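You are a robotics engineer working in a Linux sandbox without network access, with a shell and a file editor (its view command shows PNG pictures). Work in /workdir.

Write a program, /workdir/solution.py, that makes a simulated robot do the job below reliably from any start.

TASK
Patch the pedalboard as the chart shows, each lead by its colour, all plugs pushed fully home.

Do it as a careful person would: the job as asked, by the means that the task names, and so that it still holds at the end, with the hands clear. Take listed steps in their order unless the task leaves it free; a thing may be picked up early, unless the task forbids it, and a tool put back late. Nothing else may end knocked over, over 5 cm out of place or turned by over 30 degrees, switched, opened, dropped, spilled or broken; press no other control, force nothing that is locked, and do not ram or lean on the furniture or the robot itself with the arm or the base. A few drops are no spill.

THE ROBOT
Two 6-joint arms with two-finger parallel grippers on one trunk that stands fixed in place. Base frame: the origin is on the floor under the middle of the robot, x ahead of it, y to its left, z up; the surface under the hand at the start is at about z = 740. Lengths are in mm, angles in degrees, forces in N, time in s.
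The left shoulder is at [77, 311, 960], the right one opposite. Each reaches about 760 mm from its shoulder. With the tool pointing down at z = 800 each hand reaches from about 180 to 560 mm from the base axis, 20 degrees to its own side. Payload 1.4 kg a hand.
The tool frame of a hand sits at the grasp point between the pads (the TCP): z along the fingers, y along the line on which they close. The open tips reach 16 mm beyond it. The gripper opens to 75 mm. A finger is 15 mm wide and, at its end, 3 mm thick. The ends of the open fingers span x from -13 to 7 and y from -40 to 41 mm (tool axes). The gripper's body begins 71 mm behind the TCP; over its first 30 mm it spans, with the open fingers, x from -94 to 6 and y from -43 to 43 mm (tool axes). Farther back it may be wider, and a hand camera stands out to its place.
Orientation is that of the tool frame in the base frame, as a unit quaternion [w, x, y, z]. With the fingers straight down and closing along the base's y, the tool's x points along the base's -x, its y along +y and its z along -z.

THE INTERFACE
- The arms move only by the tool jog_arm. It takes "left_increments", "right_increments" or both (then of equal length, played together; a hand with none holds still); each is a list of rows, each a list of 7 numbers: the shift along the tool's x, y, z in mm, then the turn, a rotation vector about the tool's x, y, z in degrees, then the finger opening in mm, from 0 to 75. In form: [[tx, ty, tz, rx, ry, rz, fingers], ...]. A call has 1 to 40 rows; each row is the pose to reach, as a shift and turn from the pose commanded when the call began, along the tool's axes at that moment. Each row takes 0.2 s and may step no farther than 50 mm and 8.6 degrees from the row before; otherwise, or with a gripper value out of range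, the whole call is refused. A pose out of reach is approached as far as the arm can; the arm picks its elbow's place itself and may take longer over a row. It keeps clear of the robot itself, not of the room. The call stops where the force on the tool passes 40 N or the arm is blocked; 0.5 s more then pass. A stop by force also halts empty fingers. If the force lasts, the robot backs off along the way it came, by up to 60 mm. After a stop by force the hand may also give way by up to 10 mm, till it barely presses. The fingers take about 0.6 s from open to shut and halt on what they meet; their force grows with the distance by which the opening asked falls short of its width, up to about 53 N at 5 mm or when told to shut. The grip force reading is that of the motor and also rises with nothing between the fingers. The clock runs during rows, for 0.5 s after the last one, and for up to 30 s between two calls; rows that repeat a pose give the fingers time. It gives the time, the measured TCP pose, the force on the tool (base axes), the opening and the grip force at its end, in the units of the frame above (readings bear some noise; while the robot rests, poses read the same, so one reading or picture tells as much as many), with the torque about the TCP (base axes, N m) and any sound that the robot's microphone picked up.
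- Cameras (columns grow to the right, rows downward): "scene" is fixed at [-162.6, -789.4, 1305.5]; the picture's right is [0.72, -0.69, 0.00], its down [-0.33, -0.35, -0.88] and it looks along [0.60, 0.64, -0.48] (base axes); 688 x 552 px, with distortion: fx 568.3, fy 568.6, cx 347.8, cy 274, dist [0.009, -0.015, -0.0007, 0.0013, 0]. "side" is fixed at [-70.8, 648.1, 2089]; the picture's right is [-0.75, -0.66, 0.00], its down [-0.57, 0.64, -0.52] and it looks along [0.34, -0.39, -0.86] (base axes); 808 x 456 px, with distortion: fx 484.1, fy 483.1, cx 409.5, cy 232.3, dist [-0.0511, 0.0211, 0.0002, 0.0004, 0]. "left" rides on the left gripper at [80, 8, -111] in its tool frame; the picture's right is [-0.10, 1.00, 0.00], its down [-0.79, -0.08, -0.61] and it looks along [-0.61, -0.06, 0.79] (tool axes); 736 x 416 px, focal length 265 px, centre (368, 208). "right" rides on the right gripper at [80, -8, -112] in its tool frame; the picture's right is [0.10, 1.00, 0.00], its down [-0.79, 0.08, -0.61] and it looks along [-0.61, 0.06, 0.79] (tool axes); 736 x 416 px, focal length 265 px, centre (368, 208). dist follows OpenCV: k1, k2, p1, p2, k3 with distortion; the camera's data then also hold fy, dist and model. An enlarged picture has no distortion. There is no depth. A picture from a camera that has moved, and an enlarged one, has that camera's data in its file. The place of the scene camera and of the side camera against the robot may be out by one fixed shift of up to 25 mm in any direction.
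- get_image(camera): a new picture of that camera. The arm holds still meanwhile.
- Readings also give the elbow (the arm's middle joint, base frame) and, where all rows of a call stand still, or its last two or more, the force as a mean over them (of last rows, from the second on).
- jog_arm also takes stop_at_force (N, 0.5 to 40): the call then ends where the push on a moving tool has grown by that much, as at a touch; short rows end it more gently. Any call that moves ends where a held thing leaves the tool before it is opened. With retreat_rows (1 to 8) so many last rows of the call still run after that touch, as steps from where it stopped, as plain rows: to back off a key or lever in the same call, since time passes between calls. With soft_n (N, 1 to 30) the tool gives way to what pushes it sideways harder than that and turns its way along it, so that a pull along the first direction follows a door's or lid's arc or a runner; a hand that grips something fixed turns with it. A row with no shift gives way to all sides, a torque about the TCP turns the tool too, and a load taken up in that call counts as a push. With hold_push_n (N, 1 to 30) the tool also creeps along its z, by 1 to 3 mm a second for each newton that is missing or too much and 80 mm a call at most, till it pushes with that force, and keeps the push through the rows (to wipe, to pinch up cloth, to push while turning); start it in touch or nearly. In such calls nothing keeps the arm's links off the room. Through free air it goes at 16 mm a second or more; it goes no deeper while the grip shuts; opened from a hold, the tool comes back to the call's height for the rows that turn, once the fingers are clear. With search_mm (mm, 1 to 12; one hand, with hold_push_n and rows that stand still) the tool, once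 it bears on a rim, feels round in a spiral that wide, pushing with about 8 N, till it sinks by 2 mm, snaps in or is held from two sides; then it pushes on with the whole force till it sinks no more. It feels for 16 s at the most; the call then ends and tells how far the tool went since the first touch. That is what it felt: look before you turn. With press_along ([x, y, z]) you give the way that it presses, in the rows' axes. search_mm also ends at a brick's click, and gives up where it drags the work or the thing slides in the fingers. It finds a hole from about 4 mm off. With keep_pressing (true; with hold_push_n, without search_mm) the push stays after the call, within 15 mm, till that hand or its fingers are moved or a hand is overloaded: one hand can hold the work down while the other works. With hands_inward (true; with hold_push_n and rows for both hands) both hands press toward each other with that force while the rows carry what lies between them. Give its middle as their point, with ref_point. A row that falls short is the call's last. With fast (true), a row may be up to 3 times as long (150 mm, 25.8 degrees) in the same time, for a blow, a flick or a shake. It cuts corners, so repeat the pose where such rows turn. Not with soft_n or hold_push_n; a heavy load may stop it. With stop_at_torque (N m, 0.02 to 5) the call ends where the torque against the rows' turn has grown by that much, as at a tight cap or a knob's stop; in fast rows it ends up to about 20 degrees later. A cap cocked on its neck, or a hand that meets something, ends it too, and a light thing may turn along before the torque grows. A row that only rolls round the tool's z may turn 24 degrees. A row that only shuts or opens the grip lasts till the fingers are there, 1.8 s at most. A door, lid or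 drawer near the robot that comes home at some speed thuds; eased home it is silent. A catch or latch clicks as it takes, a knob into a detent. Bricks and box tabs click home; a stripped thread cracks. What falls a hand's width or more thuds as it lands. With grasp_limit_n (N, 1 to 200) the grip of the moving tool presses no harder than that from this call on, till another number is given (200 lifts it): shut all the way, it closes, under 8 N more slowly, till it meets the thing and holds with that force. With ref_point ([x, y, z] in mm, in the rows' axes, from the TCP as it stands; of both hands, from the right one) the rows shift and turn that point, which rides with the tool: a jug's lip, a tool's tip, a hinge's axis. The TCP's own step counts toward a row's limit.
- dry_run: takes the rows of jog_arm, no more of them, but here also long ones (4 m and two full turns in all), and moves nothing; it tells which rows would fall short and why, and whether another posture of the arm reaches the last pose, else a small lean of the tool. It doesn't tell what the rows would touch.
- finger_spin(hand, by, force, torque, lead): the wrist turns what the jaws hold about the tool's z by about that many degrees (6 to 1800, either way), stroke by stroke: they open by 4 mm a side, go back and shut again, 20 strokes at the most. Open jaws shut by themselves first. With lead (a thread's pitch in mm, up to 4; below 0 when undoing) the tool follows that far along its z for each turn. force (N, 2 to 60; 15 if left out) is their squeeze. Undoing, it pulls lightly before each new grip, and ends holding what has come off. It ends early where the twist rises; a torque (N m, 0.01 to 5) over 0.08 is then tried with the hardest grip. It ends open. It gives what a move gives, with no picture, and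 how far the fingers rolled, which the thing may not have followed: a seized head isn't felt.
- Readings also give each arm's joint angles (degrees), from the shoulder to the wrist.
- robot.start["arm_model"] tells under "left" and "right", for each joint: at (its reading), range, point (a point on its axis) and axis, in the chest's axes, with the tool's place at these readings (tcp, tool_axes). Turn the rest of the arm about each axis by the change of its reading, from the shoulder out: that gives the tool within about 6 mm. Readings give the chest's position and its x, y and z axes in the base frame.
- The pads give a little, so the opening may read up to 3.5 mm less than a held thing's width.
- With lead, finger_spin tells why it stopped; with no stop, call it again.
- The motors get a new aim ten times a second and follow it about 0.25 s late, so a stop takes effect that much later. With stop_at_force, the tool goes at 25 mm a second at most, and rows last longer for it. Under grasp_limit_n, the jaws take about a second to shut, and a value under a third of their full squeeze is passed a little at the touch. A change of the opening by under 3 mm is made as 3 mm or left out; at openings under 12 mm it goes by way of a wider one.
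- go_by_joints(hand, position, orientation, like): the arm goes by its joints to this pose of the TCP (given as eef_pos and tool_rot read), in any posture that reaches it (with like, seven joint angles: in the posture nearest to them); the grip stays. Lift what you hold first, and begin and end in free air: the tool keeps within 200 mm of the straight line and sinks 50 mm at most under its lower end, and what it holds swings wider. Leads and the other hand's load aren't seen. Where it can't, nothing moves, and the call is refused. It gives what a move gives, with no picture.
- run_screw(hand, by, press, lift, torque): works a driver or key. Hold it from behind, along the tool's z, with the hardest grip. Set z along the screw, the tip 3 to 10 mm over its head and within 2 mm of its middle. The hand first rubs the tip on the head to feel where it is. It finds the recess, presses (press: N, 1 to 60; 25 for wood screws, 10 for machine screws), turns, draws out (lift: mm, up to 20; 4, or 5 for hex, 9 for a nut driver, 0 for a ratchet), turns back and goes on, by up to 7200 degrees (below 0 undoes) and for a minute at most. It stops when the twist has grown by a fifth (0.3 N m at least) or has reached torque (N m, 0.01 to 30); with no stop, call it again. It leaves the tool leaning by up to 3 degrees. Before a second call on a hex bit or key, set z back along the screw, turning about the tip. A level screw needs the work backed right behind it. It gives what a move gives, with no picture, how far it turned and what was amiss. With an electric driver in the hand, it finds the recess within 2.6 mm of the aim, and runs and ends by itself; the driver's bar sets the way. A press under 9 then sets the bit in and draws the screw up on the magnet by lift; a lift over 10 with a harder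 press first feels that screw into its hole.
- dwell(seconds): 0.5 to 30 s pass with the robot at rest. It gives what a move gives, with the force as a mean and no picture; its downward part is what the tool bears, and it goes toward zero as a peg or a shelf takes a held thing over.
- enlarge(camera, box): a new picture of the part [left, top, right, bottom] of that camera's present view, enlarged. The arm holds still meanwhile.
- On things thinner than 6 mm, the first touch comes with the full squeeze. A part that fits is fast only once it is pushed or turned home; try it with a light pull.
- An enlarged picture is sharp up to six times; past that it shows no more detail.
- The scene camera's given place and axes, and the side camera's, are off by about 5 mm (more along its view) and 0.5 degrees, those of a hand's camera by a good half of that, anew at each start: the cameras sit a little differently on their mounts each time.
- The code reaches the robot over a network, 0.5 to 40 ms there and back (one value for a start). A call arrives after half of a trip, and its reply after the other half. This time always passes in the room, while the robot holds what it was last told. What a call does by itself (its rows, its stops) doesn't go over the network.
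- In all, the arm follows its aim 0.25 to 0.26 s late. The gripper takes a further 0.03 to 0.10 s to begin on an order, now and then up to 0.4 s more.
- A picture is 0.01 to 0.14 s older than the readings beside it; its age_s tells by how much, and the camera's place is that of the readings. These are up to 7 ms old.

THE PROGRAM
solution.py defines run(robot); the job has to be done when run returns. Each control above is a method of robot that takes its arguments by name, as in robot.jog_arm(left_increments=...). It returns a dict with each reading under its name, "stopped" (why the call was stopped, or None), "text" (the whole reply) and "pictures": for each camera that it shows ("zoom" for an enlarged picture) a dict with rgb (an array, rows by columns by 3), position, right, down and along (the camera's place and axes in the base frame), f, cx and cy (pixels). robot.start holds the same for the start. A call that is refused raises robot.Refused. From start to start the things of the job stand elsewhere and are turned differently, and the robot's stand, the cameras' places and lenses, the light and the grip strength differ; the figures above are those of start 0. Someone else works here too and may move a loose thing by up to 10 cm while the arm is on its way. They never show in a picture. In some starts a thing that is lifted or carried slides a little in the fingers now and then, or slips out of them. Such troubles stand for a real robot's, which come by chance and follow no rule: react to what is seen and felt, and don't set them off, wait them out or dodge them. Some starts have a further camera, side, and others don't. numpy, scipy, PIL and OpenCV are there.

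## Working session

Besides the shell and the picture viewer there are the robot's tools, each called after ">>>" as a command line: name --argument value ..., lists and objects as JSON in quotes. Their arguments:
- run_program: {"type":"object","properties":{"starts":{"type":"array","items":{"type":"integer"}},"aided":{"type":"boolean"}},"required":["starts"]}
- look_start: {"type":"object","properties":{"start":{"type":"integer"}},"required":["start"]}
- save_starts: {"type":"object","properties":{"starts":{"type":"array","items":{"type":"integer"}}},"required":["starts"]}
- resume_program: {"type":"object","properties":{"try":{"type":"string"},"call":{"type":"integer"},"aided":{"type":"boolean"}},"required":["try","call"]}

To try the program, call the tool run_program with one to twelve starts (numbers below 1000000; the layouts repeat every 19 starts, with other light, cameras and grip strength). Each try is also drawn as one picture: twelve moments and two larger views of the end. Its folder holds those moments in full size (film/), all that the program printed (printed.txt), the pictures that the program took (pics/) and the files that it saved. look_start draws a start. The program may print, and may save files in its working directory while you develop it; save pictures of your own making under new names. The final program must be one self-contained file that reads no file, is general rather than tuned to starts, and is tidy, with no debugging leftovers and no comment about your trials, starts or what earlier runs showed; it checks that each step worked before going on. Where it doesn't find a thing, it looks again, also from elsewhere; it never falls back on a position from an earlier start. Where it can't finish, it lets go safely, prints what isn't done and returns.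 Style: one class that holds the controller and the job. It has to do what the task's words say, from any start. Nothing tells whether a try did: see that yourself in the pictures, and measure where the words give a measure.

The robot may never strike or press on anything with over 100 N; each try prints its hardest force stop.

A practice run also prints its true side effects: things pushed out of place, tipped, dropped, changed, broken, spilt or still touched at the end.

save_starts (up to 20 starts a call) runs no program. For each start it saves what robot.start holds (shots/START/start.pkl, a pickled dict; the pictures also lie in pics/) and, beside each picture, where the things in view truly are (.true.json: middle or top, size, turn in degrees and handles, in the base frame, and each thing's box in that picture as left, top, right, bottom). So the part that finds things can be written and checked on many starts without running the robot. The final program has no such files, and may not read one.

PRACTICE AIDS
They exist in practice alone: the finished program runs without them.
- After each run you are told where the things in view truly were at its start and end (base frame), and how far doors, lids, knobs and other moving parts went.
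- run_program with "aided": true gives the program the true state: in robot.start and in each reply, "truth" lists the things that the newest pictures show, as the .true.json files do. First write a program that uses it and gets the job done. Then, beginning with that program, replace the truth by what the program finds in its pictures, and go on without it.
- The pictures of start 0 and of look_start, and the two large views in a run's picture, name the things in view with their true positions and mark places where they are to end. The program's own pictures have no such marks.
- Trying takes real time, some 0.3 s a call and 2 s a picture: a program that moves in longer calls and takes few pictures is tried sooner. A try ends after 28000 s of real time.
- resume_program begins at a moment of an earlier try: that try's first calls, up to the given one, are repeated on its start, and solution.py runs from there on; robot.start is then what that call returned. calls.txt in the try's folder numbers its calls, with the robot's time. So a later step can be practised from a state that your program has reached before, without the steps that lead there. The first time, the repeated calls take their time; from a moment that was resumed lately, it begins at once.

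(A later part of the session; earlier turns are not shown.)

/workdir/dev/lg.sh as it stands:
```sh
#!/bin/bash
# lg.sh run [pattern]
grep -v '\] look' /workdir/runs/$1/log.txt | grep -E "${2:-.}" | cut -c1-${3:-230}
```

```bash
cd /workdir; sed -n 1,460p src/f_job.py
```

```text
    def route(self, arm, place, axes):
        """Joint readings that go up, over and down to a pose, or None; the way bends toward easy reach where it has to."""
        here, here_axes = self.pose(arm)
        place = np.asarray(place, float)
        if self.joints_for(arm, place, axes, -1.0) is None:
            return None
        height = TABLE + 135 if np.linalg.norm(place[:2] - here[:2]) > 25 else 0
        for bend in (0, 15, 40, 80):
            over = [self.within_reach(arm, np.r_[spot[:2], max(spot[2], height)], bend) for spot in (here, place)]
            poses = [(over[0], here_axes), (over[1], axes), (place, axes)]
            if bend:
                middle = self.within_reach(arm, (over[0] + over[1]) / 2, 2 * bend)
                poses.insert(1, (middle, tool_axes(self.bearing(arm, middle), 20)))
            path = self.through(arm, poses)
            if path is not None:
                return path
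        return self.arc(arm, place, axes)

    def arc(self, arm, place, axes):
        """Joint readings that raise the arm at its shoulder, swing it over a pose and lower it; or None."""
        ends = [arm.q, self.joints_for(arm, place, axes, -1.0)]
        raised = [next((q - [0, lift, 0, 0, 0, 0] for lift in range(0, 40, 2)
                        if forward(arm, q - [0, lift, 0, 0, 0, 0])[0][2] > TABLE + 190), q) for q in ends]
        path = list(np.linspace(*raised, 12)) + [ends[1]]
        return path if self.rehearse((arm, self.orders_for(arm, path))) else None

    def travel(self, arm, place, axes):
        path = self.route(arm, place, axes)
        if path is None:
            self.trace("no way", start=self.pose(arm)[0], stop=place)
        return path is not None and self.follow(arm, path, 35)

    def can_get_to(self, arm, place, axes):
        """Lets an arm take its turn, and tells whether it has a way to a pose."""
        return self.route(self.take_turn(arm.hand), place, axes) is not None

    @staticmethod
    def within_reach(arm, place, step):
        """A place moved by up to step toward the distance from the shoulder at which the arm is freest."""
        out = (place - arm.points[0]) * [1, 1, 0]
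        return place + unit(out) * np.clip(330 - np.linalg.norm(out), -step, step)

    def take_turn(self, hand):
        """Parks the other arm at its side, and returns this one."""
        for other in self.arms.values():
            if other.hand != hand and not other.parked:
                self.park(other)
        return self.arms[hand]

    def park(self, arm):
        pose = np.array([290, SIDE[arm.hand] * 490, 970]), tool_axes(SIDE[arm.hand] * 20, 12)
        arm.parked = any(self.travel(arm, *pose) for _ in range(2)) or self.go_by_joints(arm, inverse(arm, *pose))

    # ------------------------------------------------------------ room to work

    def on_board(self, points):
        origin, axes = self.board_frame()
        return (points - origin) @ axes

    def from_board(self, points):
        origin, axes = self.board_frame()
        return origin + np.asarray(points, float) @ axes.T

    def inward(self):
        """The way into the jacks."""
        return toward(self.state[-1])

    def headroom(self, points, margin):
        """How far the lowest of these points is above the board, the plugs in it and the chart."""
        local = self.on_board(points)[:, None]
        blocks = np.array(BLOCKS + [(-100, JACKS[jack, 1] - 7, -54, JACKS[jack, 1] + 7, 55) for jack in self.plugged])
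        over = ((local[..., :2] > blocks[:, :2] - margin) & (local[..., :2] < blocks[:, 2:4] + margin)).all(2)
        return min(np.where(over, local[..., 2] - blocks[:, 4], 99).min(), (2 * (FAR - points[:, 0]) + local[:, 0, 2]).min())

    def hand_fits(self, arm, place, axes, opening):
        """Whether the hand can come down to a pose without meeting the board or the table."""
        fingers = np.vstack([(FINGER_SKIN + [0, opening / 2, 0]) * [1, side, 1] for side in (-1, 1)])
        camera = place + axes @ arm.eye - 22 * UP
        return (self.headroom(place + fingers @ axes.T, 1) > -5 and self.headroom(place + PALM @ axes.T, 10) > 10
                and self.headroom(camera[None], 28) > 6 and camera[2] > TABLE + 12)

    def clutter(self, points, colours):
        """The share of these points on the table that have one of these leads lying there."""
        cells = np.clip((points[..., :2] - CORNER) / CELL + 0.5, 0, np.array(GROUND.shape[:2]) - 1).astype(int)
        return sum(self.lying[colour][cells[..., 0], cells[..., 1]].mean() for colour in colours)

    def crowding(self, points, colour):
        """How much these points on the table are in the way of the other leads, lying loose or looped between their jacks."""
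        x, y, _ = self.on_board(points).T
        loops = [JACKS[list(jacks), 1] for jacks in self.chart.values() if all(jack in self.plugged for jack in jacks)]
        return (self.clutter(points, set(TINTS) - {colour})
                + 0.1 * sum(((x > -245) & (y > ends.min() - 25) & (y < ends.max() + 25)).mean() for ends in loops))

    def in_the_open(self, place, way):
        """Whether a plug lying there is clear of the board and of the robot's stand."""
        ground = self.footprint(place - RADIUS * UP, way, range(-30, 51, 8), (0, 8, 16))
        return place[0] > 240 and self.headroom(ground, 2) >= 0

    @staticmethod
    def footprint(place, way, along, aside):
        """A grid of points beside and along a lying plug."""
        side = np.cross(UP, way)
        return np.array([place + s * way + sign * t * side for s in along for t in aside for sign in (-1, 1)])

    # ------------------------------------------------------------ finding things

    def find_board(self, arm):
        """Looks for the board from above, as if it had never been seen."""
        self.grip(arm, 75)
        return any(self.travel(arm, [x, SIDE[arm.hand] * y, 950], tool_axes(0, 15)) and self.spot_board(arm, self.look(arm))
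                   for x, y in ((420, 100), (390, -20), (420, 230), (330, 100)))

    def calibrate(self, arm):
        """Learns the camera's place on its mount, and the arm's offsets from views of the board."""
        side, centred, sighted = SIDE[arm.hand], False, 0
        self.grip(arm, 75)
        for x, y, z, yaw, lean in ((-100, 60, 210, 0, 15), (-170, 210, 140, -5, 5), (-140, 210, 135, -40, 25),
                                   (-140, 60, 135, 20, 28), (-190, 280, 150, 40, 5), (-150, 120, 170, -20, 20)):
            if centred and sighted >= 4:
                break
            place = self.from_board([x, side * y, z])
            axes = tool_axes(side * yaw, lean)
            place = next((spot for spot in (self.within_reach(arm, place, step) for step in (0, 30, 60, 100, 140))
                          if self.joints_for(arm, spot, axes, 3) is not None), None)
            if place is not None and self.travel(arm, place, axes):
                centred = centred or self.centre_camera(arm)
                sighted += self.sight_board(arm, self.look(arm)) is not None
        return sighted >= 2

    def read_chart(self, arm):
        """Looks over the board at the chart, from up to three places; tells whether it was read."""
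        self.grip(arm, 75)
        chart = self.from_board([310, 0, 160])
        for aside, z, lean in ((0, 1000, 60), (90, 1040, 55), (-60, 1060, 50)):
            place = np.array([430, SIDE[arm.hand] * np.clip(SIDE[arm.hand] * chart[1] + aside, 0, 300), z])
            if self.travel(arm, place, tool_axes(heading(chart - place), lean)):
                view = self.look_at(arm, chart, 380)
                for row in pedal_rows(view)[:3]:
                    size = np.linalg.norm(row.span) * 400 / view.f
                    self.chart = wiring(self.look_at(arm, view.place + 400 * rays(view, row.middle), size)) or {}
                    if self.chart:
                        self.trace("chart", chart=self.chart)
                        return True
        return False

    def survey(self, spot):
        """Looks down on a spot of the table with the nearer hand, and maps the leads there."""
        arm = self.nearer_arm(spot)
        self.take_turn(arm.hand)
        self.grip(arm, 75)
        for step, lean in product((0, 25, 50, 90, 130, 180, 240), (0, 10)):
            place = self.within_reach(arm, np.r_[spot[:2], TABLE + 160], step)
            axes = tool_axes(0.6 * self.bearing(arm, place), lean)
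            if self.joints_for(arm, place, axes, 3) is not None and self.travel(arm, place, axes):
                break
        view = self.look(arm)
        maps, at = colour_maps(view), project(view, GROUND)
        local = self.on_board(GROUND)
        seen = (inside(view, at) & (sample(self.own_fingers(arm, view), at) == 0)
                & (np.linalg.norm(GROUND - view.place, axis=-1) < 480) & ((local[..., 0] < -56) | (np.abs(local[..., 1]) > 230)))
        for colour, lying in self.lying.items():
            lying[seen] = sample(maps[colour], at)[seen]
        return arm, view, maps

    def nearer_arm(self, spot):
        """The arm at work if it reaches a spot with ease, else the nearer one."""
        return min(self.arms.values(), key=lambda arm: max(np.linalg.norm((spot - arm.points[0])[:2]), 430) + 20 * arm.parked)

    def loose_plugs(self, view, maps, colour):
        """The plugs of a colour that a survey shows lying about."""
        seated = [project(view, self.from_board(plug_in_jack(jack, colour, self.plugged[jack]).place))
                  for jack in self.chart[colour] if jack in self.plugged]
        return [plug for plug in find_plugs(view, maps, colour) if plug.place[0] > 150
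                and all(np.linalg.norm(project(view, plug.place) - pixel) > 14 for pixel in seated)]

    def seems_seated(self, plug):
        """Whether a plug stands like its lead's other one, which is in a jack."""
        return len(self.open_jacks(plug.colour)) < 2 and plug.place[2] > TABLE + 32 and plug.way @ self.inward() > 0.9

    def locate(self, colour, count):
        """Searches the table for the loose plugs of a colour, beginning where that lead was last seen."""
        side = np.sign(JACKS[list(self.chart[colour]), 1].sum())
        stations = [self.from_board([x, y * side, 0]) for x, y in
                    ((-90, 450), (-190, 450), (30, 450), (-170, 230), (-170, 0), (-170, -230), (-130, -450), (30, -450))]
        spots = list(self.last_seen.get(colour, []))
        spots += sorted(stations, key=lambda spot: np.linalg.norm(spot - spots[0])) if spots else stations
        found, over, visited, spare = [], set(), [], 3
        while spots and len(found) < count and spare and len(visited) < 16:
            visited.append(spots.pop(0))
            arm, view, maps = self.survey(visited[-1])
            spare -= bool(found)
            cable = GROUND[cv2.erode(self.lying[colour], np.ones((2, 2), np.uint8)) > 0.6]
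            unseen = np.linalg.norm(cable[:, None] - np.array(visited), axis=-1).min(1)
            if len(cable) > 8 and unseen.max() > 70 and len(visited) % 4:
                spots.insert(0, cable[unseen.argmax()])
            for plug in self.loose_plugs(view, maps, colour):
                if len(found) < count and all(np.linalg.norm(plug.place - other.place) > 22 or other.view is view for other in found):
                    seen = self.examine(arm, plug, 6)
                    if seen is None:
                        if np.linalg.norm(plug.place - np.array(visited), axis=1).min() > 40:
                            spots.insert(0, plug.place)
                    elif all(np.linalg.norm(seen.place - other.place) > 12 for other in found) and not self.seems_seated(seen):
                        seen.view = view
                        found.append(seen)
            if found:
                ground = on_level(view, np.moveaxis(np.indices(view.rgb.shape[:2])[::-1], 0, -1), TABLE)
                near = np.linalg.norm(ground - found[0].place, axis=-1) < 200
                over |= {other for other in TINTS if other != colour and lies_under(maps[colour] * near, maps[other] * near)}
        if found:
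            self.last_seen[colour] = [np.mean([plug.place for plug in found], 0)]
        self.trace("located", colour=colour, plugs=[(plug.place.round(), round(heading(plug.way))) for plug in found], over=over)
        return found, over

    def examine(self, arm, plug, doubt):
        """Looks closely at a loose plug that lies within doubt mm of where it was thought to be; or None.

        The result also tells whether another lead lies across its barrel (covered) or its pin (pinned).
        """
        view = self.look_at(arm, plug.place, 60 + 2 * doubt)
        maps = colour_maps(view)
        slopes = np.clip(slope_of(plug.way) + np.array([-12, 0, 12]), -80, 80)
        found = [other for other in find_plugs(view, maps, plug.colour, plug.place[2], slopes)
                 if np.linalg.norm(other.place - plug.place) < doubt + 10]
        if not found:
            self.trace("examine", found=None)
            return None
        found = min(found, key=lambda other: np.linalg.norm(other.place - plug.place))
        others, sight = (other_leads(maps, plug.colour) > 0.6).astype(np.uint8), found.place - view.place
        hidden = self.own_fingers(arm, view, 0.5) | cv2.dilate(others, np.ones((5, 5), np.uint8))
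        spread = [8, 8, 1.5 + 6e4 / (sight @ sight), 10, 10]
        best = best_fit((fit_plug(view, moved(found, np.r_[sight * rise / sight[2], 0, 0]), spread, hidden=hidden)
                         for rise in (0, 6, -6, 12, 19, 27, 36)), 0.75)
        axis = project(view, best.place + np.arange(REAR, TIP)[:, None] * best.way)
        crossed = sample(others, axis[None])[0] > 0
        best.covered, best.pinned = crossed[:24].sum() > 2, crossed.sum() > 2
        self.trace("examine", place=best.place, yaw=heading(best.way), slope=slope_of(best.way), score=best.score,
                   share=best.share, view=view, plug=best, crossed=crossed.sum())
        return best if best.share > 0.4 else None

    # ------------------------------------------------------------ plugs in the hand

    @staticmethod
    def grasp_pose(plug, sense, lean):
        """The tool's pose that holds a barrel with the pin away from the camera (sense 1) or toward it (-1)."""
        axes = tool_axes(heading(sense * plug.way), lean + slope_of(sense * plug.way))
        hold = np.array([0.08 * lean - 0.5, 0, 9.4 + 0.07 * lean])
        return plug.place - (4.5 if sense > 0 else 0.0) * plug.way - axes @ hold, axes

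    def can_grasp(self, arm, plug, sense, lean, margin=3.0):
        place, axes = self.grasp_pose(plug, sense, lean)
        return (all(self.joints_for(arm, place + rise * UP, axes, margin) is not None for rise in (0, 55))
                and self.hand_fits(arm, place, axes, 30))

    def grasp_cost(self, arm, plug, sense, lean):
        """Grows with the cables where the fingers will close, and with what went wrong with this grasp before."""
        lanes = self.footprint(plug.place, plug.way, range(-14, 9, 2), range(9, 22, 2))
        return (60 * self.clutter(lanes, set(TINTS) - {plug.colour}) + 10 * plug.covered + 2 * self.tried_near(plug.colour, plug.place)
                + 4 * self.setbacks[plug.colour, arm.hand, sense, lean, round(heading(plug.way) / 30)])

    def tried_near(self, colour, place):
        """How often that lead has been reached for at this place."""
        return sum(np.linalg.norm(place - other) < 22 for other in self.reached_for[colour])

    def pick(self, arm, plug, sense, lean):
        """Takes a loose plug by its barrel and lifts it a little; tells whether it is in the hand."""
        self.setbacks[plug.colour, arm.hand, sense, lean, round(heading(plug.way) / 30)] += 1
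        self.reached_for[plug.colour].append(plug.place)
        place, axes = self.grasp_pose(plug, sense, lean)
        self.grip(arm, 50)
        if not self.travel(arm, place + 55 * UP, axes):
            return False
        pinned = plug.pinned
        for height, doubt in ((24, 26), (3, 8)):
            plug = self.examine(arm, plug, doubt)
            if plug is None or not self.can_grasp(arm, plug, sense, lean, -1.0):
                return False
            place, axes = self.grasp_pose(plug, sense, lean)
            arm.opening, pinned = 30.0, pinned or plug.pinned
            if not self.move(arm, place + (height + 1) * UP, axes, pace=10):
                return False
            self.settle(arm, place + height * UP, axes, 1.2, plug.way, tries=3)
        if self.straddles(arm, plug):
            self.reached_for[plug.colour].append(plug.place)
            self.release(arm, arm.opening)
            return False
        again = self.examine(arm, plug, 4)
        plug = again if again and again.share > 0.6 else plug
        self.settle(arm, *self.grasp_pose(plug, sense, lean), 0.9, plug.way, tries=2, learn=False)
        place, axes = self.pose(arm)
        self.grip(arm, 0)
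        arm.held = Record(colour=plug.colour, place=(plug.place - place) @ axes * [1, 0, 1],
                          way=unit(plug.way @ axes * [1, 0, 1]), up=UP @ axes, sense=sense, origin=plug)
        self.trace("picked", w=self.width(arm), F=self.force(arm), place=arm.held.place, way=arm.held.way, sense=sense, lean=lean, pinned=pinned)
        if pinned and self.holds(arm) and self.hand_fits(arm, place + 8 * UP - 50 * plug.way, axes, 14):
            self.carry(arm, [(place + 8 * UP - 50 * plug.way, axes)], 8)
        if self.holds(arm) and self.carry(arm, [(self.pose(arm)[0] + 30 * UP, axes)], 8):
            return True
        self.release(arm, 34)
        return False

    def straddles(self, arm, plug):
        """Whether another lead runs in between the open fingers and not out again in front of them, so that they would trap it."""
        view, half = self.in_tool(arm, self.look_at(arm, plug.place + 15 * UP, 110)), self.width(arm) / 2
        corners = [(6, -half - 6, -40), (6, -half - 1.5, 14), (6, half + 1.5, 14), (6, half + 6, -40)]
        rim = project(view, np.vstack([np.linspace(a, b, 40) for a, b in zip(corners, corners[1:])]))
        crossed = (sample(other_leads(colour_maps(view), plug.colour), rim[None])[0] > 0.6) & inside(view, rim)
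        crossings = np.diff(np.r_[0, np.convolve(crossed, np.ones(3)) > 0]) > 0
        self.trace("straddle", crossed=crossed.sum(), crossings=crossings.sum(), view=view)
        return crossed.sum() > 2 and crossings.sum() % 2 == 1

    def holds(self, arm):
        return arm.held is not None and 11 < self.width(arm) < 15.5

    def check_hold(self, arm, view):
        """Measures in a view how a plug held by its rear sits in the fingers; tells whether it was made out."""
        view = self.in_tool(arm, view)
        starts = sorted(product((0, 5, -5, 10, -10, 15), (0, 9, -9, 18, -18)), key=lambda start: abs(start[0]) + 0.7 * abs(start[1]))
        best = best_fit((fit_plug(view, moved(arm.held, np.r_[slide * arm.held.way, 0, tilt]), [2, 0.7, 2, 1, 8], sides=False)
                         for slide, tilt in starts), 0.72)
        self.trace("hold", place=best.place, pitch=slope_of(best.way), share=best.share, view=view, plug=best)
        if best.share > 0.5:
            arm.held = best
        return best.share > 0.5

    @staticmethod
    def pose_holding(held, place, way):
        """The tool's pose that gives a held plug this place and way."""
        ahead, mine = held.sense * way, held.sense * held.way
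        aside, across = unit(np.cross(UP, ahead)), unit(np.array([0, 1, 0]) - mine * mine[1])
        axes = np.array([ahead, aside, np.cross(ahead, aside)]).T @ np.array([mine, across, np.cross(mine, across)])
        return place - axes @ held.place, axes

    def nearest_holding(self, arm, place, way):
        """Like pose_holding, but the plug turns less and tilts where the wrist cannot do it; or None."""
        axes = self.pose_holding(arm.held, place, way)[1]
        twist = wrap(yaw_of(axes) - self.bearing(arm, place))
        for less, tilt in sorted(product(np.arange(0, 1, 0.12), (0, 10, 20, 30)), key=lambda pair: 100 * pair[0] + pair[1]):
            eased = turn(-less * twist * UP) @ axes @ turn([0, -tilt, 0])
            if self.joints_for(arm, place - eased @ arm.held.place, eased, 3) is not None:
                return place - eased @ arm.held.place, eased
        return None

    def held_plug(self, arm):
        place, axes = self.pose(arm)
        return Record(colour=arm.held.colour, place=place + axes @ arm.held.place, way=axes @ arm.held.way, up=UP)

    def carry(self, arm, poses, pace=15):
        """Moves the held plug through these poses of the tool; tells whether it got there."""
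        return self.tow(arm, poses, pace) and self.holds(arm)

    def release(self, arm, opening):
        """Opens the fingers and lifts them off the plug."""
        self.grip(arm, opening)
        arm.held = None
        any(self.move(arm, self.within_reach(arm, self.pose(arm)[0] + 50 * UP, step), pace=10) for step in (0, 10, 25))

    def raise_plug(self, arm):
        """Lifts the held plug to a height at which it clears the board."""
        here = self.held_plug(arm)
        pose = self.nearest_holding(arm, np.r_[here.place[:2], TABLE + 100], here.way)
        return pose is not None and self.carry(arm, [pose])

    def set_down(self, arm):
        """Puts the held plug where a hand can take it to its jack, or else wherever it can."""
        colour, origin = arm.held.colour, arm.held.origin
        self.last_seen[colour] = [self.held_plug(arm).place, origin.place]
        if self.holds(arm):
            self.raise_plug(arm)
            for place, way in islice(chain(self.staging_spots(arm), [(origin.place, origin.way)]), 6):
                poses = [self.pose_holding(arm.held, place + rise * UP, way) for rise in (70, 5)]
                if not self.holds(arm) or self.carry(arm, poses):
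                    break
            self.last_seen[colour].insert(0, self.held_plug(arm).place)
        self.release(arm, 40)

    # ------------------------------------------------------------ laying leads ready

    def restage(self, plugs, jacks):
        """Moves a lead so that its plugs can be taken from behind; tells whether there was a way to try."""
        options = []
        for plug, arm, sense, lean in product(plugs, self.arms.values(), (-1, 1), (20, 30, 10, 40, 0, -12)):
            if plug.free and self.can_grasp(arm, plug, sense, lean):
                others = [other.place for other in plugs if other is not plug]
                curl = np.sign(np.cross(plug.way, others[0] - plug.place)[2]) if others else SIDE[arm.hand]
                cost = (self.grasp_cost(arm, plug, sense, lean) + abs(lean - 22) / 15 + 1.5 * (curl != SIDE[arm.hand])
                        + np.linalg.norm((plug.place - arm.points[0])[:2]) / 150)
                options.append((cost, arm, plug, sense, lean, curl))
        for arm, plug, sense, lean, curl in cheapest(options):
            if self.can_get_to(arm, *self.grasp_pose(plug, sense, lean)):
                self.setbacks[plug.colour] += 1
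                if self.pick(arm, plug, sense, lean) and not (len(jacks) == 2 and self.lay_lead(arm, curl)):
                    self.set_down(arm)
                return True
        return False

    def lay_lead(self, arm, curl):
        """Lifts the whole lead and lays it across in front of the board, where its own bend turns both pins to the board.

        Curl is 1 if the cable bends round to the left of the held plug, and -1 if to the right. Tells whether it was laid.
        """
        colour, side, start = arm.held.colour, SIDE[arm.hand], self.held_plug(arm)
        options = []
        for x, y, slant in product(range(240, 441, 25), range(0, 571, 30), (-30, -15, 0, 15)):
            touch = np.array([x, self.state[-3] + side * y, TABLE + RADIUS])
            way = toward(curl * (slant - 90))
            end = touch + 340 * way
            ends = np.vstack([self.footprint(end, way, range(-20, 51, 10), (0, 12, 24)),
                              self.footprint(touch, way, range(0, 131, 10), (0, 15, 30))])
            if min(end[0], x) < 235 or max(abs(touch[1]), abs(end[1])) > 620 or self.headroom(ends - RADIUS * UP, 8) < 0:
                continue
            outer = max(side * self.on_board(np.array([touch, end]))[:, 1])
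            cost = (100 * self.crowding(ends, colour) + abs(outer - 360) / 60 + abs(slant + 10) / 20
                    + 40 * self.crowding(self.footprint(touch, way, range(130, 320, 10), (0, 20, 40)), colour)
                    + max(0, 340 - x) / 40 + max(0, 280 - end[0]) / 25)
            options.append((cost, touch, way))
        for touch, way in cheapest(options)[:60]:
            poses = self.laying_path(arm, start, touch, way)
            if poses:
                self.trace("lay", touch=touch, way=heading(way))
                if not self.carry(arm, poses, 18):
                    break
                self.lying[colour][:] = 0
                self.last_seen[colour] = [touch + 210 * way, touch + 60 * way, touch + 340 * way]
                self.release(arm, 40)
                return True
        return False

    def laying_path(self, arm, start, touch, way):
        """Poses that raise the lead till it hangs free, touch its other plug down, and lay the cable along a way."""
        top = self.nearest_holding(arm, touch + 95 * way + 348 * UP, way)
        if top is None:
            return None
        boot = -unit((top[1] @ arm.held.way) * [1, 1, 0])
        poses = []
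        for rise in (120, 220, 300):
            spots = (start.place + (touch - start.place) * share * [1, 1, 0] + rise * UP for share in np.arange(0, 1.1, 0.2))
            poses.append(next(filter(None, (self.nearest_holding(arm, spot, start.way) for spot in spots)), None))
        poses.append(self.nearest_holding(arm, touch - 95 * boot + 348 * UP, -boot))
        poses += [self.nearest_holding(arm, touch + out * way + rise * UP, way)
                  for out, rise in ((190, 300), (270, 235), (325, 160), (355, 83), (355, 28))]
        if any(pose is None for pose in poses):
            return None
        last = unit((poses[-1][1] @ arm.held.way) * [1, 1, 0])
        poses.append(self.pose_holding(arm.held, touch + 340 * way + 5 * UP, last))
        fits = last @ way > 0.6 and self.hand_fits(arm, *poses[-1], 40) and self.through(arm, poses) is not None
        return poses if fits else None

    def open_jacks(self, colour):
        return [jack for jack in self.chart[colour] if jack not in self.plugged]

    def anchor(self, colour):
        """Where a lead's cable leaves its plug in a jack, or would do so midway between its jacks; in the board's frame."""
        jacks = [jack for jack in self.chart[colour] if jack in self.plugged] or list(self.chart[colour])
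        return JACKS[jacks].mean(0) + [BOOT - COLLAR, 0, 0]

    def resting_spots(self, colour):
        """Places and ways, the best first, in which the loose plug of a lead can wait in the open."""
        anchor, options = self.anchor(colour), []
        for x, y, side, yaw in product(range(-130, 91, 20), range(90, 241, 30), (-1, 1), range(10, 161, 20)):
```

```bash
cd /workdir; sed -n 461,900p src/f_job.py
```

```text
            place, way = self.from_board([anchor[0] + x, anchor[1] + side * y, RADIUS]), toward(self.state[-1] + side * yaw)
            if np.hypot(x, y) < 235 and self.in_the_open(place, way):
                cost = (80 * self.crowding(self.footprint(place, way, range(-30, 51, 8), (0, 8, 16)), colour) + max(0, x + 20) / 40
                        + abs(yaw - 0.25 * y) / 15 + abs(y - 170) / 60 + max(0, 275 - place[0]) / 15 + 2 * self.tried_near(colour, place))
                options.append((cost, place, way))
        return cheapest(options)

    def staging_spots(self, arm):
        """The resting spots that the held plug can be put in; first those from which it can be plugged in, even if it springs round."""
        colour, spots = arm.held.colour, []
        for place, way in self.resting_spots(colour):
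            pose = self.pose_holding(arm.held, place, way)
            if len(spots) < 50 and self.hand_fits(arm, *pose, 40) and self.joints_for(arm, *pose, 2) is not None:
                spots.append((place, way))
        for springs, (place, way) in product(((0, -18, 18), (0, -8, 8), (0,), ()), spots):
            sprung = (Record(colour=colour, place=place, way=turn(spring * UP) @ way, free=True, covered=False) for spring in springs)
            if all(self.plan_plugging([plug], self.open_jacks(colour)) for plug in sprung):
                self.trace("stage", place=place, way=heading(way), springs=springs)
                yield place, way

    def cable_grasp(self, colour, plugs):
        """Looks for where a hand can take a lead by its cable, close behind a loose plug if one shows.

        Returns the arm, the place, the tool's axes and about how much cable lies between there and the plug; or None.
        """
        anchor, options = self.from_board(self.anchor(colour)), []
        known = [plug.place for plug in plugs] or GROUND[self.lying[colour] > 0.5]
        arm, view, maps = self.survey(np.median(known, 0) if len(known) else anchor - 70 * self.inward())
        ends = self.loose_plugs(view, maps, colour)
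        raised = [anchor, on_level(view, project(view, anchor), TABLE)] if len(self.open_jacks(colour)) < 2 else []
        for place, way in stretches(GROUND[self.lying[colour] > 0.5]):
            if (place[0] < 225 or any(np.linalg.norm(place - end.place) < 34 for end in ends)
                    or any(np.linalg.norm((place - point)[:2]) < 70 for point in raised)):
                continue
            loose = min((np.linalg.norm(end.place - place) + 60 * (1 - unit(end.place - place) @ end.way) for end in ends),
                        default=max(40, 290 - np.linalg.norm(place - anchor)))
            cost = (60 * self.clutter(self.footprint(place, way, range(-10, 11, 2), range(9, 20, 2)), TINTS)
                    + 60 * self.clutter(self.footprint(place, way, range(-10, 11, 2), range(0, 9, 2)), set(TINTS) - {colour})
                    + loose / 20 + 3 * self.tried_near(colour, place) + max(0, 250 - place[0]) / 15
                    + bool(raised) * max(0, 150 - np.linalg.norm(place - anchor)) / 8)
            for arm, sense, skew, lean in product(self.arms.values(), (-1, 1), (0, -35, 35), (12, 30, -8)):
                axes = tool_axes(heading(sense * way) + skew, lean)
                options.append((cost + abs(lean - 12) / 20 + abs(skew) / 20 + abs(wrap(yaw_of(axes) - self.bearing(arm, place))) / 60
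                                + np.linalg.norm(((place + anchor) / 2 - arm.points[0])[:2]) / 60, arm, place, axes, loose))
        for arm, place, axes, loose in cheapest(options):
            tool = place - 2 * UP - axes @ [6, 0, 16]
            if (self.hand_fits(arm, tool, axes, 30) and all(self.joints_for(arm, tool + rise * UP, axes, 5) is not None for rise in (0, 60))
                    and self.can_get_to(arm, tool, axes)):
                return arm, place, axes, loose
        return None

    def tug(self, colour, plugs):
        """Takes a lead by its cable and lays its loose end in the open; tells whether there was a way to try."""
        grasp = self.cable_grasp(colour, plugs)
        if grasp is None:
            return False
        arm, place, axes, loose = grasp
        self.reached_for[colour].append(place)
        self.trace("tug", hand=arm.hand, place=place, yaw=yaw_of(axes), loose=loose)
        self.grip(arm, 34)
        tips = 2 * UP + axes @ [6, 0, 16]
        for rise, doubt in ((60, 45), (20, 18)):
            if not self.travel(arm, place - tips + rise * UP, axes):
                return True
            view, near = self.look_at(arm, place, 110), GROUND[np.linalg.norm(GROUND - place, axis=-1) < doubt]
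            cable = near[sample(colour_maps(view)[colour], project(view, near)[None])[0] > 0.6]
            options = [(np.linalg.norm(middle - place) + 20 * abs(way @ axes[:, 1]), middle) for middle, way in stretches(cable)
                       if abs(way @ axes[:, 1]) < 0.8 and self.hand_fits(arm, middle - tips, axes, 30)]
            if not options:
                return True
            place, = cheapest(options)[0]
        self.follow(arm, self.line(arm, place - tips, axes, 8) or [arm.q], 8, learn=False)
        self.grip(arm, 0)
        self.trace("tugging", w=self.width(arm))
        if 1.5 < self.width(arm) < 6:
            self.drag(arm, colour, place, loose)
        self.release(arm, 40)
        return True

    def drag(self, arm, colour, start, loose):
        """Lifts a cable that is held about loose mm from its plug, which draws that in, and lowers it toward a resting spot."""
        anchor, (tool, axes) = self.from_board(self.anchor(colour)), self.pose(arm)
        tied = len(self.open_jacks(colour)) < 2
        leash = max(np.linalg.norm(start - anchor), 270 - 1.3 * loose) if tied else 500
        lift = min(loose + 70, leash)
        for spot, _ in self.resting_spots(colour)[::4]:
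            out = unit((spot - anchor) * [1, 1, 0])
            points = [start + 0.7 * lift * UP, (anchor - 45 * self.inward() + 15 * out if tied else start) + lift * UP,
                      spot + 30 * out + (lift - 20) * UP, spot - min(loose, 60) * out + 15 * UP]
            points = [anchor + unit(point - anchor) * min(np.linalg.norm(point - anchor), leash) for point in points]
            yaws = [self.bearing(arm, point) + share * wrap(yaw_of(axes) - self.bearing(arm, start))
                    for point, share in zip(points, (0.9, 0.8, 0.7, 0.7))]
            poses = [(point + tool - start, turn((yaw - yaw_of(axes)) * UP) @ axes) for point, yaw in zip(points, yaws)]
            if np.linalg.norm(spot - start) > 70 and self.hand_fits(arm, *poses[-1], 40) and self.through(arm, poses):
                slack = np.r_[(anchor - 50 * self.inward() + 45 * out)[:2], TABLE + 60] if tied else start + 15 * UP
                any(self.tow(arm, way, 10) for way in (poses, [(slack + tool - start, poses[1][1])], [(tool + 15 * UP, axes)]))
                self.lying[colour][:] = 0
                self.last_seen[colour] = [(spot + anchor) / 2 - 40 * self.inward(), start]
                return

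    # ------------------------------------------------------------ the jacks

    def before_jack(self, held, jack, gap, rise=0.0):
        """The tool's pose with the pin's tip that far in front of a jack."""
        return self.pose_holding(held, self.from_board(JACKS[jack] + [-gap - TIP, 0, rise]), self.inward())

    def plan_plugging(self, plugs, jacks):
        """Arms, plugs, leans and jacks for plugging in at once, the best first."""
        options = []
        for plug, arm, lean in product(plugs, self.arms.values(), (24, 18, 30, 37, 14)):
            if not (plug.free and self.can_grasp(arm, plug, 1, lean)):
                continue
            place, axes = self.grasp_pose(plug, 1, lean)
            held = Record(place=(plug.place - place) @ axes, way=plug.way @ axes, sense=1)
            others = [other.place for other in plugs if other is not plug]
            for jack in jacks:
                poses = [self.before_jack(held, jack, gap, rise) for gap, rise in ((20, 55), (12, 0), (-DEPTH - 12, 0))]
                if any(self.joints_for(arm, *pose, 2.5) is None for pose in poses):
                    continue
                cost = (self.grasp_cost(arm, plug, 1, lean) + abs(lean - 25) / 8 + 3 * (lean < 16)
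                        + max(np.linalg.norm((poses[1][0] - arm.points[0])[:2]), 400) / 60)
                cost += 4 * (SIDE[arm.hand] * JACKS[jack, 1] < -75)
                if others:
                    curl = np.sign(np.cross(plug.way, others[0] - plug.place)[2])
                    cost += 6 * (curl * (JACKS[sum(jacks) - jack, 1] - JACKS[jack, 1]) < 0)
                    boot = self.from_board([JACKS[jack, 0] + BOOT - COLLAR, JACKS[jack, 1], RADIUS])
                    away, way = np.linalg.norm(others[0] - boot), unit(others[0] - boot)
                    left = boot + min(away, 270) * way
                    cost += (40 * self.crowding(self.footprint(left, way, range(-40, 41, 10), (0, 20)), plug.colour)
                             + 3 * (not self.in_the_open(left, way)) - min(away, 330) / 40)
                options.append((cost, arm, plug, lean, jack))
        return cheapest(options)

    def tip_offset(self, arm, jack):
        """Where the pin's tip is, from the mouth of a jack, in the board's axes."""
        plug = self.held_plug(arm)
        return self.on_board(plug.place + TIP * plug.way) - JACKS[jack]

    def bring(self, arm, jack):
        """Carries the held plug to a point above and before its jack, and sees how the board and the plug stand."""
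        return (self.raise_plug(arm) and self.carry(arm, [self.before_jack(arm.held, jack, 25, 55)]) and self.resight_board(arm)
                and self.check_hold(arm, self.look_at(arm, self.held_plug(arm).place, 90)))

    def aim(self, arm, jack):
        """Brings the pin's tip to the mouth of a jack, looking at both on the way."""
        if self.tip_offset(arm, jack)[2] > 20 and not self.carry(arm, [self.before_jack(arm.held, jack, 20, 45)], 10):
            return False
        for gap, tolerance in ((12, 1.5), (4, 0.8), (4, 0.5), (4, 0.5)):
            tip, goal = arm.held.place + TIP * arm.held.way, self.before_jack(arm.held, jack, gap)
            if np.linalg.norm(self.tip_offset(arm, jack) + [gap, 0, 0]) > 6 and not self.carry(arm, [goal], 10):
                return False
            self.settle(arm, *goal, tolerance, self.inward(), tip)
            if not (self.holds(arm) and self.resight_board(arm)):
                return False
            view = self.look_at(arm, self.held_plug(arm).place + 25 * self.inward(), 110)
            if not self.check_hold(arm, view):
                return False
            self.sight_board(arm, view)
            offset = self.tip_offset(arm, jack)
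            self.trace("aim", gap=gap, off=offset, way=self.held_plug(arm).way @ self.board_frame()[1])
            if gap < 5 and np.linalg.norm(offset[1:]) < 0.9:
                break
        return np.linalg.norm(offset[1:]) < 3

    def push(self, arm, newtons):
        """Presses the held plug lightly along the jacks, wherever it has got to."""
        order = self.pressing(arm, arm.held.place, newtons * self.inward(), 1.5 * self.inward() * np.sign(newtons))
        return self.sweep((arm, self.shaken(arm, order, 1.2, 0.7)))

    def insert(self, arm, jack):
        """Slides the aimed plug in as far as the jack's catch; tells whether it is well inside."""
        for depth in (-1, 2, 6):
            goal = self.joints_for(arm, *self.before_jack(arm.held, jack, -depth), -2.0)
            if goal is None or not self.follow(arm, [goal], 8):
                return False
            self.trace("enter", off=self.tip_offset(arm, jack), jack=jack)
            if self.tip_offset(arm, jack)[0] < depth - 3.5:
                break
        for newtons in (3, 5, 7, 8, 9, 10, 11, 11):
            self.push(arm, newtons)
            depth = self.tip_offset(arm, jack)[0] - FLEX * newtons
            self.trace("push", n=newtons, depth=depth, off=self.tip_offset(arm, jack))
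            if not 3 < depth < DEPTH - CATCH - 3.5:
                break
        self.push(arm, 0)
        return self.tip_offset(arm, jack)[0] > 7 and np.linalg.norm(self.tip_offset(arm, jack)[1:]) < 5

    def plug_in(self, arm, jack):
        """Takes the held plug to a jack and pushes it in, or else puts it down again."""
        colour = arm.held.colour
        self.lying[colour][:] = 0
        self.last_seen[colour] = [self.from_board([-170, JACKS[sum(self.chart[colour]) - jack, 1] * 2 - JACKS[jack, 1], 0]),
                                  arm.held.origin.place]
        there = False
        for _ in range(4):
            there = self.holds(arm) and (there or self.bring(arm, jack)) and self.aim(arm, jack)
            if there and self.insert(arm, jack):
                self.plugged[jack] = CATCH
                return self.drive_home(arm, jack)
            if self.holds(arm) and np.linalg.norm(self.tip_offset(arm, jack)) < 20:
                self.carry(arm, [self.before_jack(arm.held, jack, 12)], 6)
        self.set_down(arm)
        self.find_board(arm)

    def inspect(self, arm, jack):
        """Looks at a jack from where the hand is, and notes how far its plug stands out; tells whether it saw the plug."""
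        view = self.look_at(arm, self.from_board(JACKS[jack] - [20, 0, 0]), 110)
        hidden = self.own_fingers(arm, view, 0.5)
        view = self.sight_board(arm, view) or self.in_board(arm, view)
        fit = max((fit_plug(view, plug_in_jack(jack, self.colour_for(jack), gap), [4, 1, 0.5, 2, 2], hidden)
                   for gap in (0, 4, 8, 11, 14, 18, 22)), key=lambda fit: fit.share)
        self.trace("inspect", jack=jack, gap=JACKS[jack, 0] - COLLAR - fit.place[0], share=fit.share, place=fit.place - JACKS[jack], way=fit.way, view=view, plug=fit)
        if fit.share > 0.35:
            self.plugged[jack] = JACKS[jack, 0] - COLLAR - fit.place[0]
        return fit.share > 0.35

    def check_jacks(self, jacks):
        """Looks at the jacks of one pedal from above, and from other sides for a plug that it misses."""
        y, missed, views = JACKS[jacks, 1].mean(), list(jacks), 0
        for x, aside, yaw, lean in ((-105, 0, 0, 12), (-90, 35, -20, 25), (-90, -35, 20, 25)):
            place = self.from_board([x, y + aside, 118])
            arm = self.take_turn(self.nearer_arm(place).hand)
            self.grip(arm, 75)
            if self.travel(arm, place, tool_axes(self.state[-1] + yaw, lean)) and self.resight_board(arm):
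                missed, views = [jack for jack in missed if not self.inspect(arm, jack)], views + 1
            if not set(missed) & set(self.plugged):
                return
        for jack in missed if views else ():
            self.plugged.pop(jack, None)

    # ------------------------------------------------------------ pushing home

    def can_press(self, arm, pose, point, force):
        """Whether the arm reaches a pose from above, and its joints have the room to press with a force there."""
        q = self.joints_for(arm, *pose, 1)
        if q is None or self.joints_for(arm, pose[0] + 45 * UP, pose[1], 1) is None:
            return False
        order = q + yield_of(arm, q, point, force)
        place, axes = forward(arm, order)
        return (min(*(order - arm.limits[:, 0]), *(arm.limits[:, 1] - order), order[2] - 15, off_stand(place + axes @ arm.eye) / 4) > 3
                and np.linalg.norm(place - pose[0]) < MOST_LEAD and abs(order[1] - q[1]) < 10)

    def other_arm(self, arm):
        return next(other for other in self.arms.values() if other is not arm)

    def holds_for(self, arm, jack):
        """Poses, the best first, with the shut fingertips on a bare part of a pedal beside a jack, and the force to hold it with."""
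        options = [(SIDE[arm.hand] * (y - JACKS[jack, 1]) / 10 - newtons + lean / 100 + abs(away) / 20, y, newtons, lean, away)
                   for y, newtons, lean, away in product(BARE_SPOTS, (24, 19, 14), (0, 10, 20, 30, 38), (0, 30))
                   if SIDE[arm.hand] * (y - JACKS[jack, 1]) > 95]
        for _, y, newtons, lean, away in sorted(options):
            spot = np.array([8, y, BOXES[0][1][2]])
            axes = tool_axes(self.bearing(arm, self.from_board(spot)) + SIDE[arm.hand] * away, lean)
            force = -newtons * (UP + 0.4 * self.inward())
            if self.can_press(arm, (self.from_board(spot) - axes @ FINGERTIPS, axes), FINGERTIPS, force):
                yield Record(spot=spot, axes=axes, force=force)

    def over_hold(self, hold, rise):
        return self.from_board(hold.spot) - hold.axes @ FINGERTIPS + rise * UP, hold.axes

    def can_assist(self, helper, hold, arm):
        """Whether a hand can get to a hold and press there while the other one pushes its plug, without the arms meeting."""
        q = self.joints_for(helper, *self.over_hold(hold, 0))
        stages = [q + yield_of(helper, q, FINGERTIPS, force) for force in (0 * UP, hold.force * UP, hold.force)]
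        pushes = [arm.order] + self.firm_push(arm, *SHOVES[-1])
        pairs = [(stage, push) for stage in stages for push in pushes]
        if not self.rehearse((helper, [stages[0] - [0, 25, 0, 0, 0, 0]] + [stage for stage, _ in pairs]),
                             (arm, [arm.order] + [push for _, push in pairs])):
            return False
        return self.route(helper, *self.over_hold(hold, 45)) is not None

    def hold_board(self, helper, arm, jack):
        """Sets a hand's fingertips on a pedal; returns the force with which they can keep the board from sliding, or None."""
        hold = next((hold for hold in self.holds_for(helper, jack) if self.can_assist(helper, hold, arm)), None)
        if hold is None or not self.travel(helper, *self.over_hold(hold, 45)):
            return None
        self.grip(helper, 0)
        self.sight_board(helper, self.look(helper))
        self.trace("holding", hand=helper.hand, spot=hold.spot, yaw=yaw_of(hold.axes), slope=slope_of(hold.axes[:, 2]), force=hold.force)
        if not self.pass_through(helper, [self.over_hold(hold, rise) for rise in (22, 1)], 7):
            return None
        touch = self.shaken(helper, self.pressing(helper, FINGERTIPS, -5 * UP, -2 * UP), 1.0)
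        return hold.force if self.sweep((helper, touch), pace=15) else None

    def drive_home(self, arm, jack):
        """Pushes the held plug past the jack's catch while the other hand holds the board, lets go and looks."""
        helper, home = self.other_arm(arm), self.before_jack(arm.held, jack, -DEPTH)
        if self.hand_fits(arm, *home, 20) and self.can_press(arm, home, arm.held.place, 23 * self.inward()):
            force = self.hold_board(helper, arm, jack)
            if force is not None:
                self.shove(arm, helper, jack, force)
                self.sweep((helper, self.shaken(helper, helper.q, 1.0)))
                self.move(helper, self.pose(helper)[0] + 45 * UP, pace=12)
        self.release(arm, 27)
        self.doubt_board(3)
        if not (self.resight_board(arm) and self.inspect(arm, jack)):
            self.check_jacks([jack])

    def firm_push(self, arm, newtons, extra):
        """Orders that push the held plug along the jacks, with a shake that works it through the joints' friction."""
        way = self.inward()
        firm = self.pressing(arm, arm.held.place, newtons * way, way)
        firm[3] += extra * np.sign(firm[3] - arm.q[3])
        return [firm, *(firm + arm.friction * SHAKE * [1, 1, 1, 0.5, 0.5, 0.5]), firm]

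    def shove(self, arm, helper, jack, hold):
        """Gives ever firmer pushes, eased off each time, until the plug snaps in or the board gives way."""
        self.push(arm, 8)
        for newtons, extra in SHOVES:
            light, push = self.pressing(arm, arm.held.place, 8 * self.inward(), self.inward()), self.firm_push(arm, newtons, extra)
            rest, down, back = (self.pressing(helper, FINGERTIPS, force) for force in (-6 * UP, hold * UP, hold))
            self.sweep((arm, [light] + push + [light]), (helper, [down] + [back] * len(push) + [rest]))
            self.trace("shove", n=newtons + extra, heard=self.heard, off=self.tip_offset(arm, jack), jack=jack, helper=self.on_board(self.pose(helper)[0]))
            if "snap" in self.heard or self.tip_offset(arm, jack)[0] - 8 * FLEX > DEPTH + 3:
                break
        self.push(arm, 0)

    def pushing_pose(self, arm, jack):
        """A pose in which the arm can take hold of the plug in a jack and push hard, or None."""
        place = self.from_board(plug_in_jack(jack, None, self.plugged[jack] + 3).place)
        for lean in (40, 34, 46, 28, 22):
            axes = tool_axes(self.state[-1], lean)
            if all(self.can_press(arm, (place + step * self.inward() - axes @ [0, 0, 8], axes), np.array([0, 0, 8]), 24 * self.inward())
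                   for step in (0, self.plugged[jack])):
                return place - axes @ [0, 0, 8], axes
        return None

    def push_home(self, jack):
        """Takes hold again of a plug that is not home, and pushes it."""
        self.setbacks[jack] += 1
        arms = [arm for arm in self.arms.values() if self.pushing_pose(arm, jack) and any(self.holds_for(self.other_arm(arm), jack))]
        if not arms:
            return
        arms.sort(key=lambda arm: -SIDE[arm.hand] * JACKS[jack, 1])
        arm = self.take_turn(arms[(self.setbacks[jack] - 1) % len(arms)].hand)
        self.grip(arm, 27)
        for rise, tolerance in ((45, 9), (16, 1.2), (0, 0.8)):
            pose = self.pushing_pose(arm, jack)
            if pose is None or not (self.travel if rise > 20 else self.move)(arm, pose[0] + rise * UP, pose[1]):
                return
            self.settle(arm, pose[0] + rise * UP, pose[1], tolerance, self.inward())
            if rise and not self.resight_board(arm) or rise > 20 and self.inspect(arm, jack) and self.plugged[jack] < HOME:
                return
        self.grip(arm, 0)
        place, axes = self.pose(arm)
        barrel = self.from_board(plug_in_jack(jack, None, self.plugged[jack]).place)
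        arm.held = Record(colour=self.colour_for(jack), place=(barrel - place) @ axes * [1, 0, 1], way=self.inward() @ axes, sense=1)
        if self.holds(arm):
            self.drive_home(arm, jack)
        else:
            self.release(arm, 27)
            self.check_jacks([jack])

    # ------------------------------------------------------------ the job

    def patch(self, colour, waiting):
        """Plugs in both ends of a lead; a waiting lead that lies on top of it goes first."""
        for _ in range(14):
            proud = [jack for jack in self.chart[colour] if self.plugged.get(jack, 0) > HOME and self.setbacks[jack] < 3]
            if proud:
                self.push_home(proud[0])
                continue
            jacks = self.open_jacks(colour)
            if not jacks:
                return
            plugs, over = self.locate(colour, len(jacks))
            first = [other for other in waiting if other in over]
            if first:
                waiting.remove(first[0])
                self.patch(first[0], waiting)
            elif not (self.advance(plugs, jacks, choosy=True) or self.tug(colour, plugs) or self.advance(plugs, jacks, choosy=False)):
                return

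    def advance(self, plugs, jacks, choosy):
        """Plugs one of these plugs in, or lays it ready for that; tells whether there was a way to try.

        A choosy try leaves alone a plug that has been reached for in vain: once if it is covered, else three times.
        A lead whose pins both face away from the board is laid anew first, or its free end would swing to the robot's stand.
        """
        for plug in plugs:
            plug.free = not choosy or self.tried_near(plug.colour, plug.place) < (1 if plug.covered else 3)
        averted = len(plugs) == 2 and (plugs[0].way + plugs[1].way) @ self.inward() < -0.2 and self.setbacks[plugs[0].colour] < 4
        steps = (self.restage, self.take_to_jack) if averted else (self.take_to_jack, self.restage)
        return any(step(plugs, jacks) for step in steps)

    def take_to_jack(self, plugs, jacks):
        """Picks up one of a lead's loose plugs and plugs it in; tells whether there was a way to try."""
        for arm, plug, lean, jack in self.plan_plugging(plugs, jacks):
            if self.can_get_to(arm, *self.grasp_pose(plug, 1, lean)):
                self.trace("plan", hand=arm.hand, colour=plug.colour, lean=lean, jack=jack)
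                if self.pick(arm, plug, 1, lean):
                    self.plug_in(arm, jack)
                return True
        return False

    def undone(self):
        return [jack for jack in range(len(JACKS)) if self.plugged.get(jack, DEPTH) > HOME]

    def work(self):
        """Does the job; returns what is left undone."""
        if not any(self.find_board(self.take_turn(hand)) for hand in HANDS):
            return ["no lead is patched, as the pedalboard was not found"]
        for hand in HANDS:
            self.calibrate(self.take_turn(hand))
        if not any(self.read_chart(self.take_turn(hand)) for hand in HANDS[::-1]):
            return ["no lead is patched, as the chart could not be read"]
        for _ in range(3):
            waiting = sorted(self.chart, key=lambda colour: -np.ptp(JACKS[list(self.chart[colour]), 1]))
            while waiting:
                self.patch(waiting.pop(0), waiting)
            for jack in range(0, len(JACKS), 2):
                self.check_jacks([jack, jack + 1])
            if not self.undone():
                break
            for jack in self.undone():
                self.setbacks[jack] = 0
        return [f"the {self.colour_for(jack)} plug is not {'home in' if jack in self.plugged else 'in'} {JACK_NAMES[jack]}"
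                for jack in self.undone()]

    def run(self):
        missing = self.work()
        for arm in self.arms.values():
            self.park(arm)
        print("Not done: " + "; ".join(missing) + "." if missing else "All four leads are patched and their plugs are home.")

    def trace(self, tag, **data):
        pass
```

```bash
cd /workdir; dev/lg.sh 042_start55 'chart' 200; ls runs/042_start55/pics | grep png | sed -n 1,40p | tr '\n' ' '; for r in runs/042_*; do echo -n "$r "; grep -h chart $r/log.txt | cut -c1-150; done
```

```text
[49] chart chart={'red': (1, 3), 'yellow': (4, 7), 'green': (0, 5), 'blue': (2, 6)}
000_left.png 000_right.png 000_scene.png 000_side.png 008_left.png 012_zoom.png 013_left.png 018_left.png 022_left.png 027_left.png 035_zoom.png 036_right.png 041_right.png 045_right.png 050_right.png 054_zoom.png 055_zoom.png 063_left.png 068_left.png 072_left.png 077_left.png 081_left.png 089_right.png 090_zoom.png 095_right.png 099_right.png 1001_left.png 1002_zoom.png 1031_right.png 104_right.png 1058_left.png 1059_zoom.png 105_zoom.png 1068_right.png 1076_left.png 1077_zoom.png 1086_zoom.png 1094_zoom.png 1104_zoom.png 1105_zoom.png runs/042_start41 [49] chart chart={'red': (0, 2), 'yellow': (3, 6), 'green': (4, 7), 'blue': (1, 5)}
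runs/042_start48 [49] chart chart={'red': (0, 2), 'yellow': (3, 6), 'green': (4, 7), 'blue': (1, 5)}
runs/042_start49 [51] chart chart={'red': (0, 2), 'yellow': (3, 6), 'green': (4, 7), 'blue': (1, 5)}
runs/042_start50 [53] chart chart={'red': (0, 2), 'yellow': (3, 6), 'green': (4, 7), 'blue': (1, 5)}
runs/042_start51 [72] chart chart={'red': (0, 2), 'yellow': (3, 6), 'green': (4, 7), 'blue': (1, 5)}
runs/042_start52 [53] chart chart={'red': (0, 2), 'yellow': (3, 6), 'green': (4, 7), 'blue': (1, 5)}
runs/042_start53 [51] chart chart={'red': (0, 2), 'yellow': (3, 6), 'green': (4, 7), 'blue': (1, 5)}
runs/042_start54 [51] chart chart={'red': (0, 2), 'yellow': (3, 6), 'green': (4, 7), 'blue': (1, 5)}
runs/042_start55 [49] chart chart={'red': (1, 3), 'yellow': (4, 7), 'green': (0, 5), 'blue': (2, 6)}
runs/042_start56 [49] chart chart={'red': (0, 2), 'yellow': (3, 6), 'green': (4, 7), 'blue': (1, 5)}
```

```bash
cd /workdir; python3 -c "
import cv2,numpy as np
a=[cv2.imread('runs/042_start55/pics/%s.png'%n) for n in ('054_zoom','055_zoom')]
import glob
f=sorted(glob.glob('runs/042_start56/pics/05*_zoom.png'));print(f)
b=[cv2.imread(x) for x in f[:2]]
print([x.shape for x in a+b])
cv2.imwrite('tmp/v.png',np.vstack([np.hstack([cv2.resize(x,(736,416)) for x in a]),np.hstack([cv2.resize(x,(736,416)) for x in b])]))
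"
```

```text
['runs/042_start56/pics/054_zoom.png', 'runs/042_start56/pics/055_zoom.png']
[(416, 736, 3), (416, 736, 3), (416, 736, 3), (416, 736, 3)]
```

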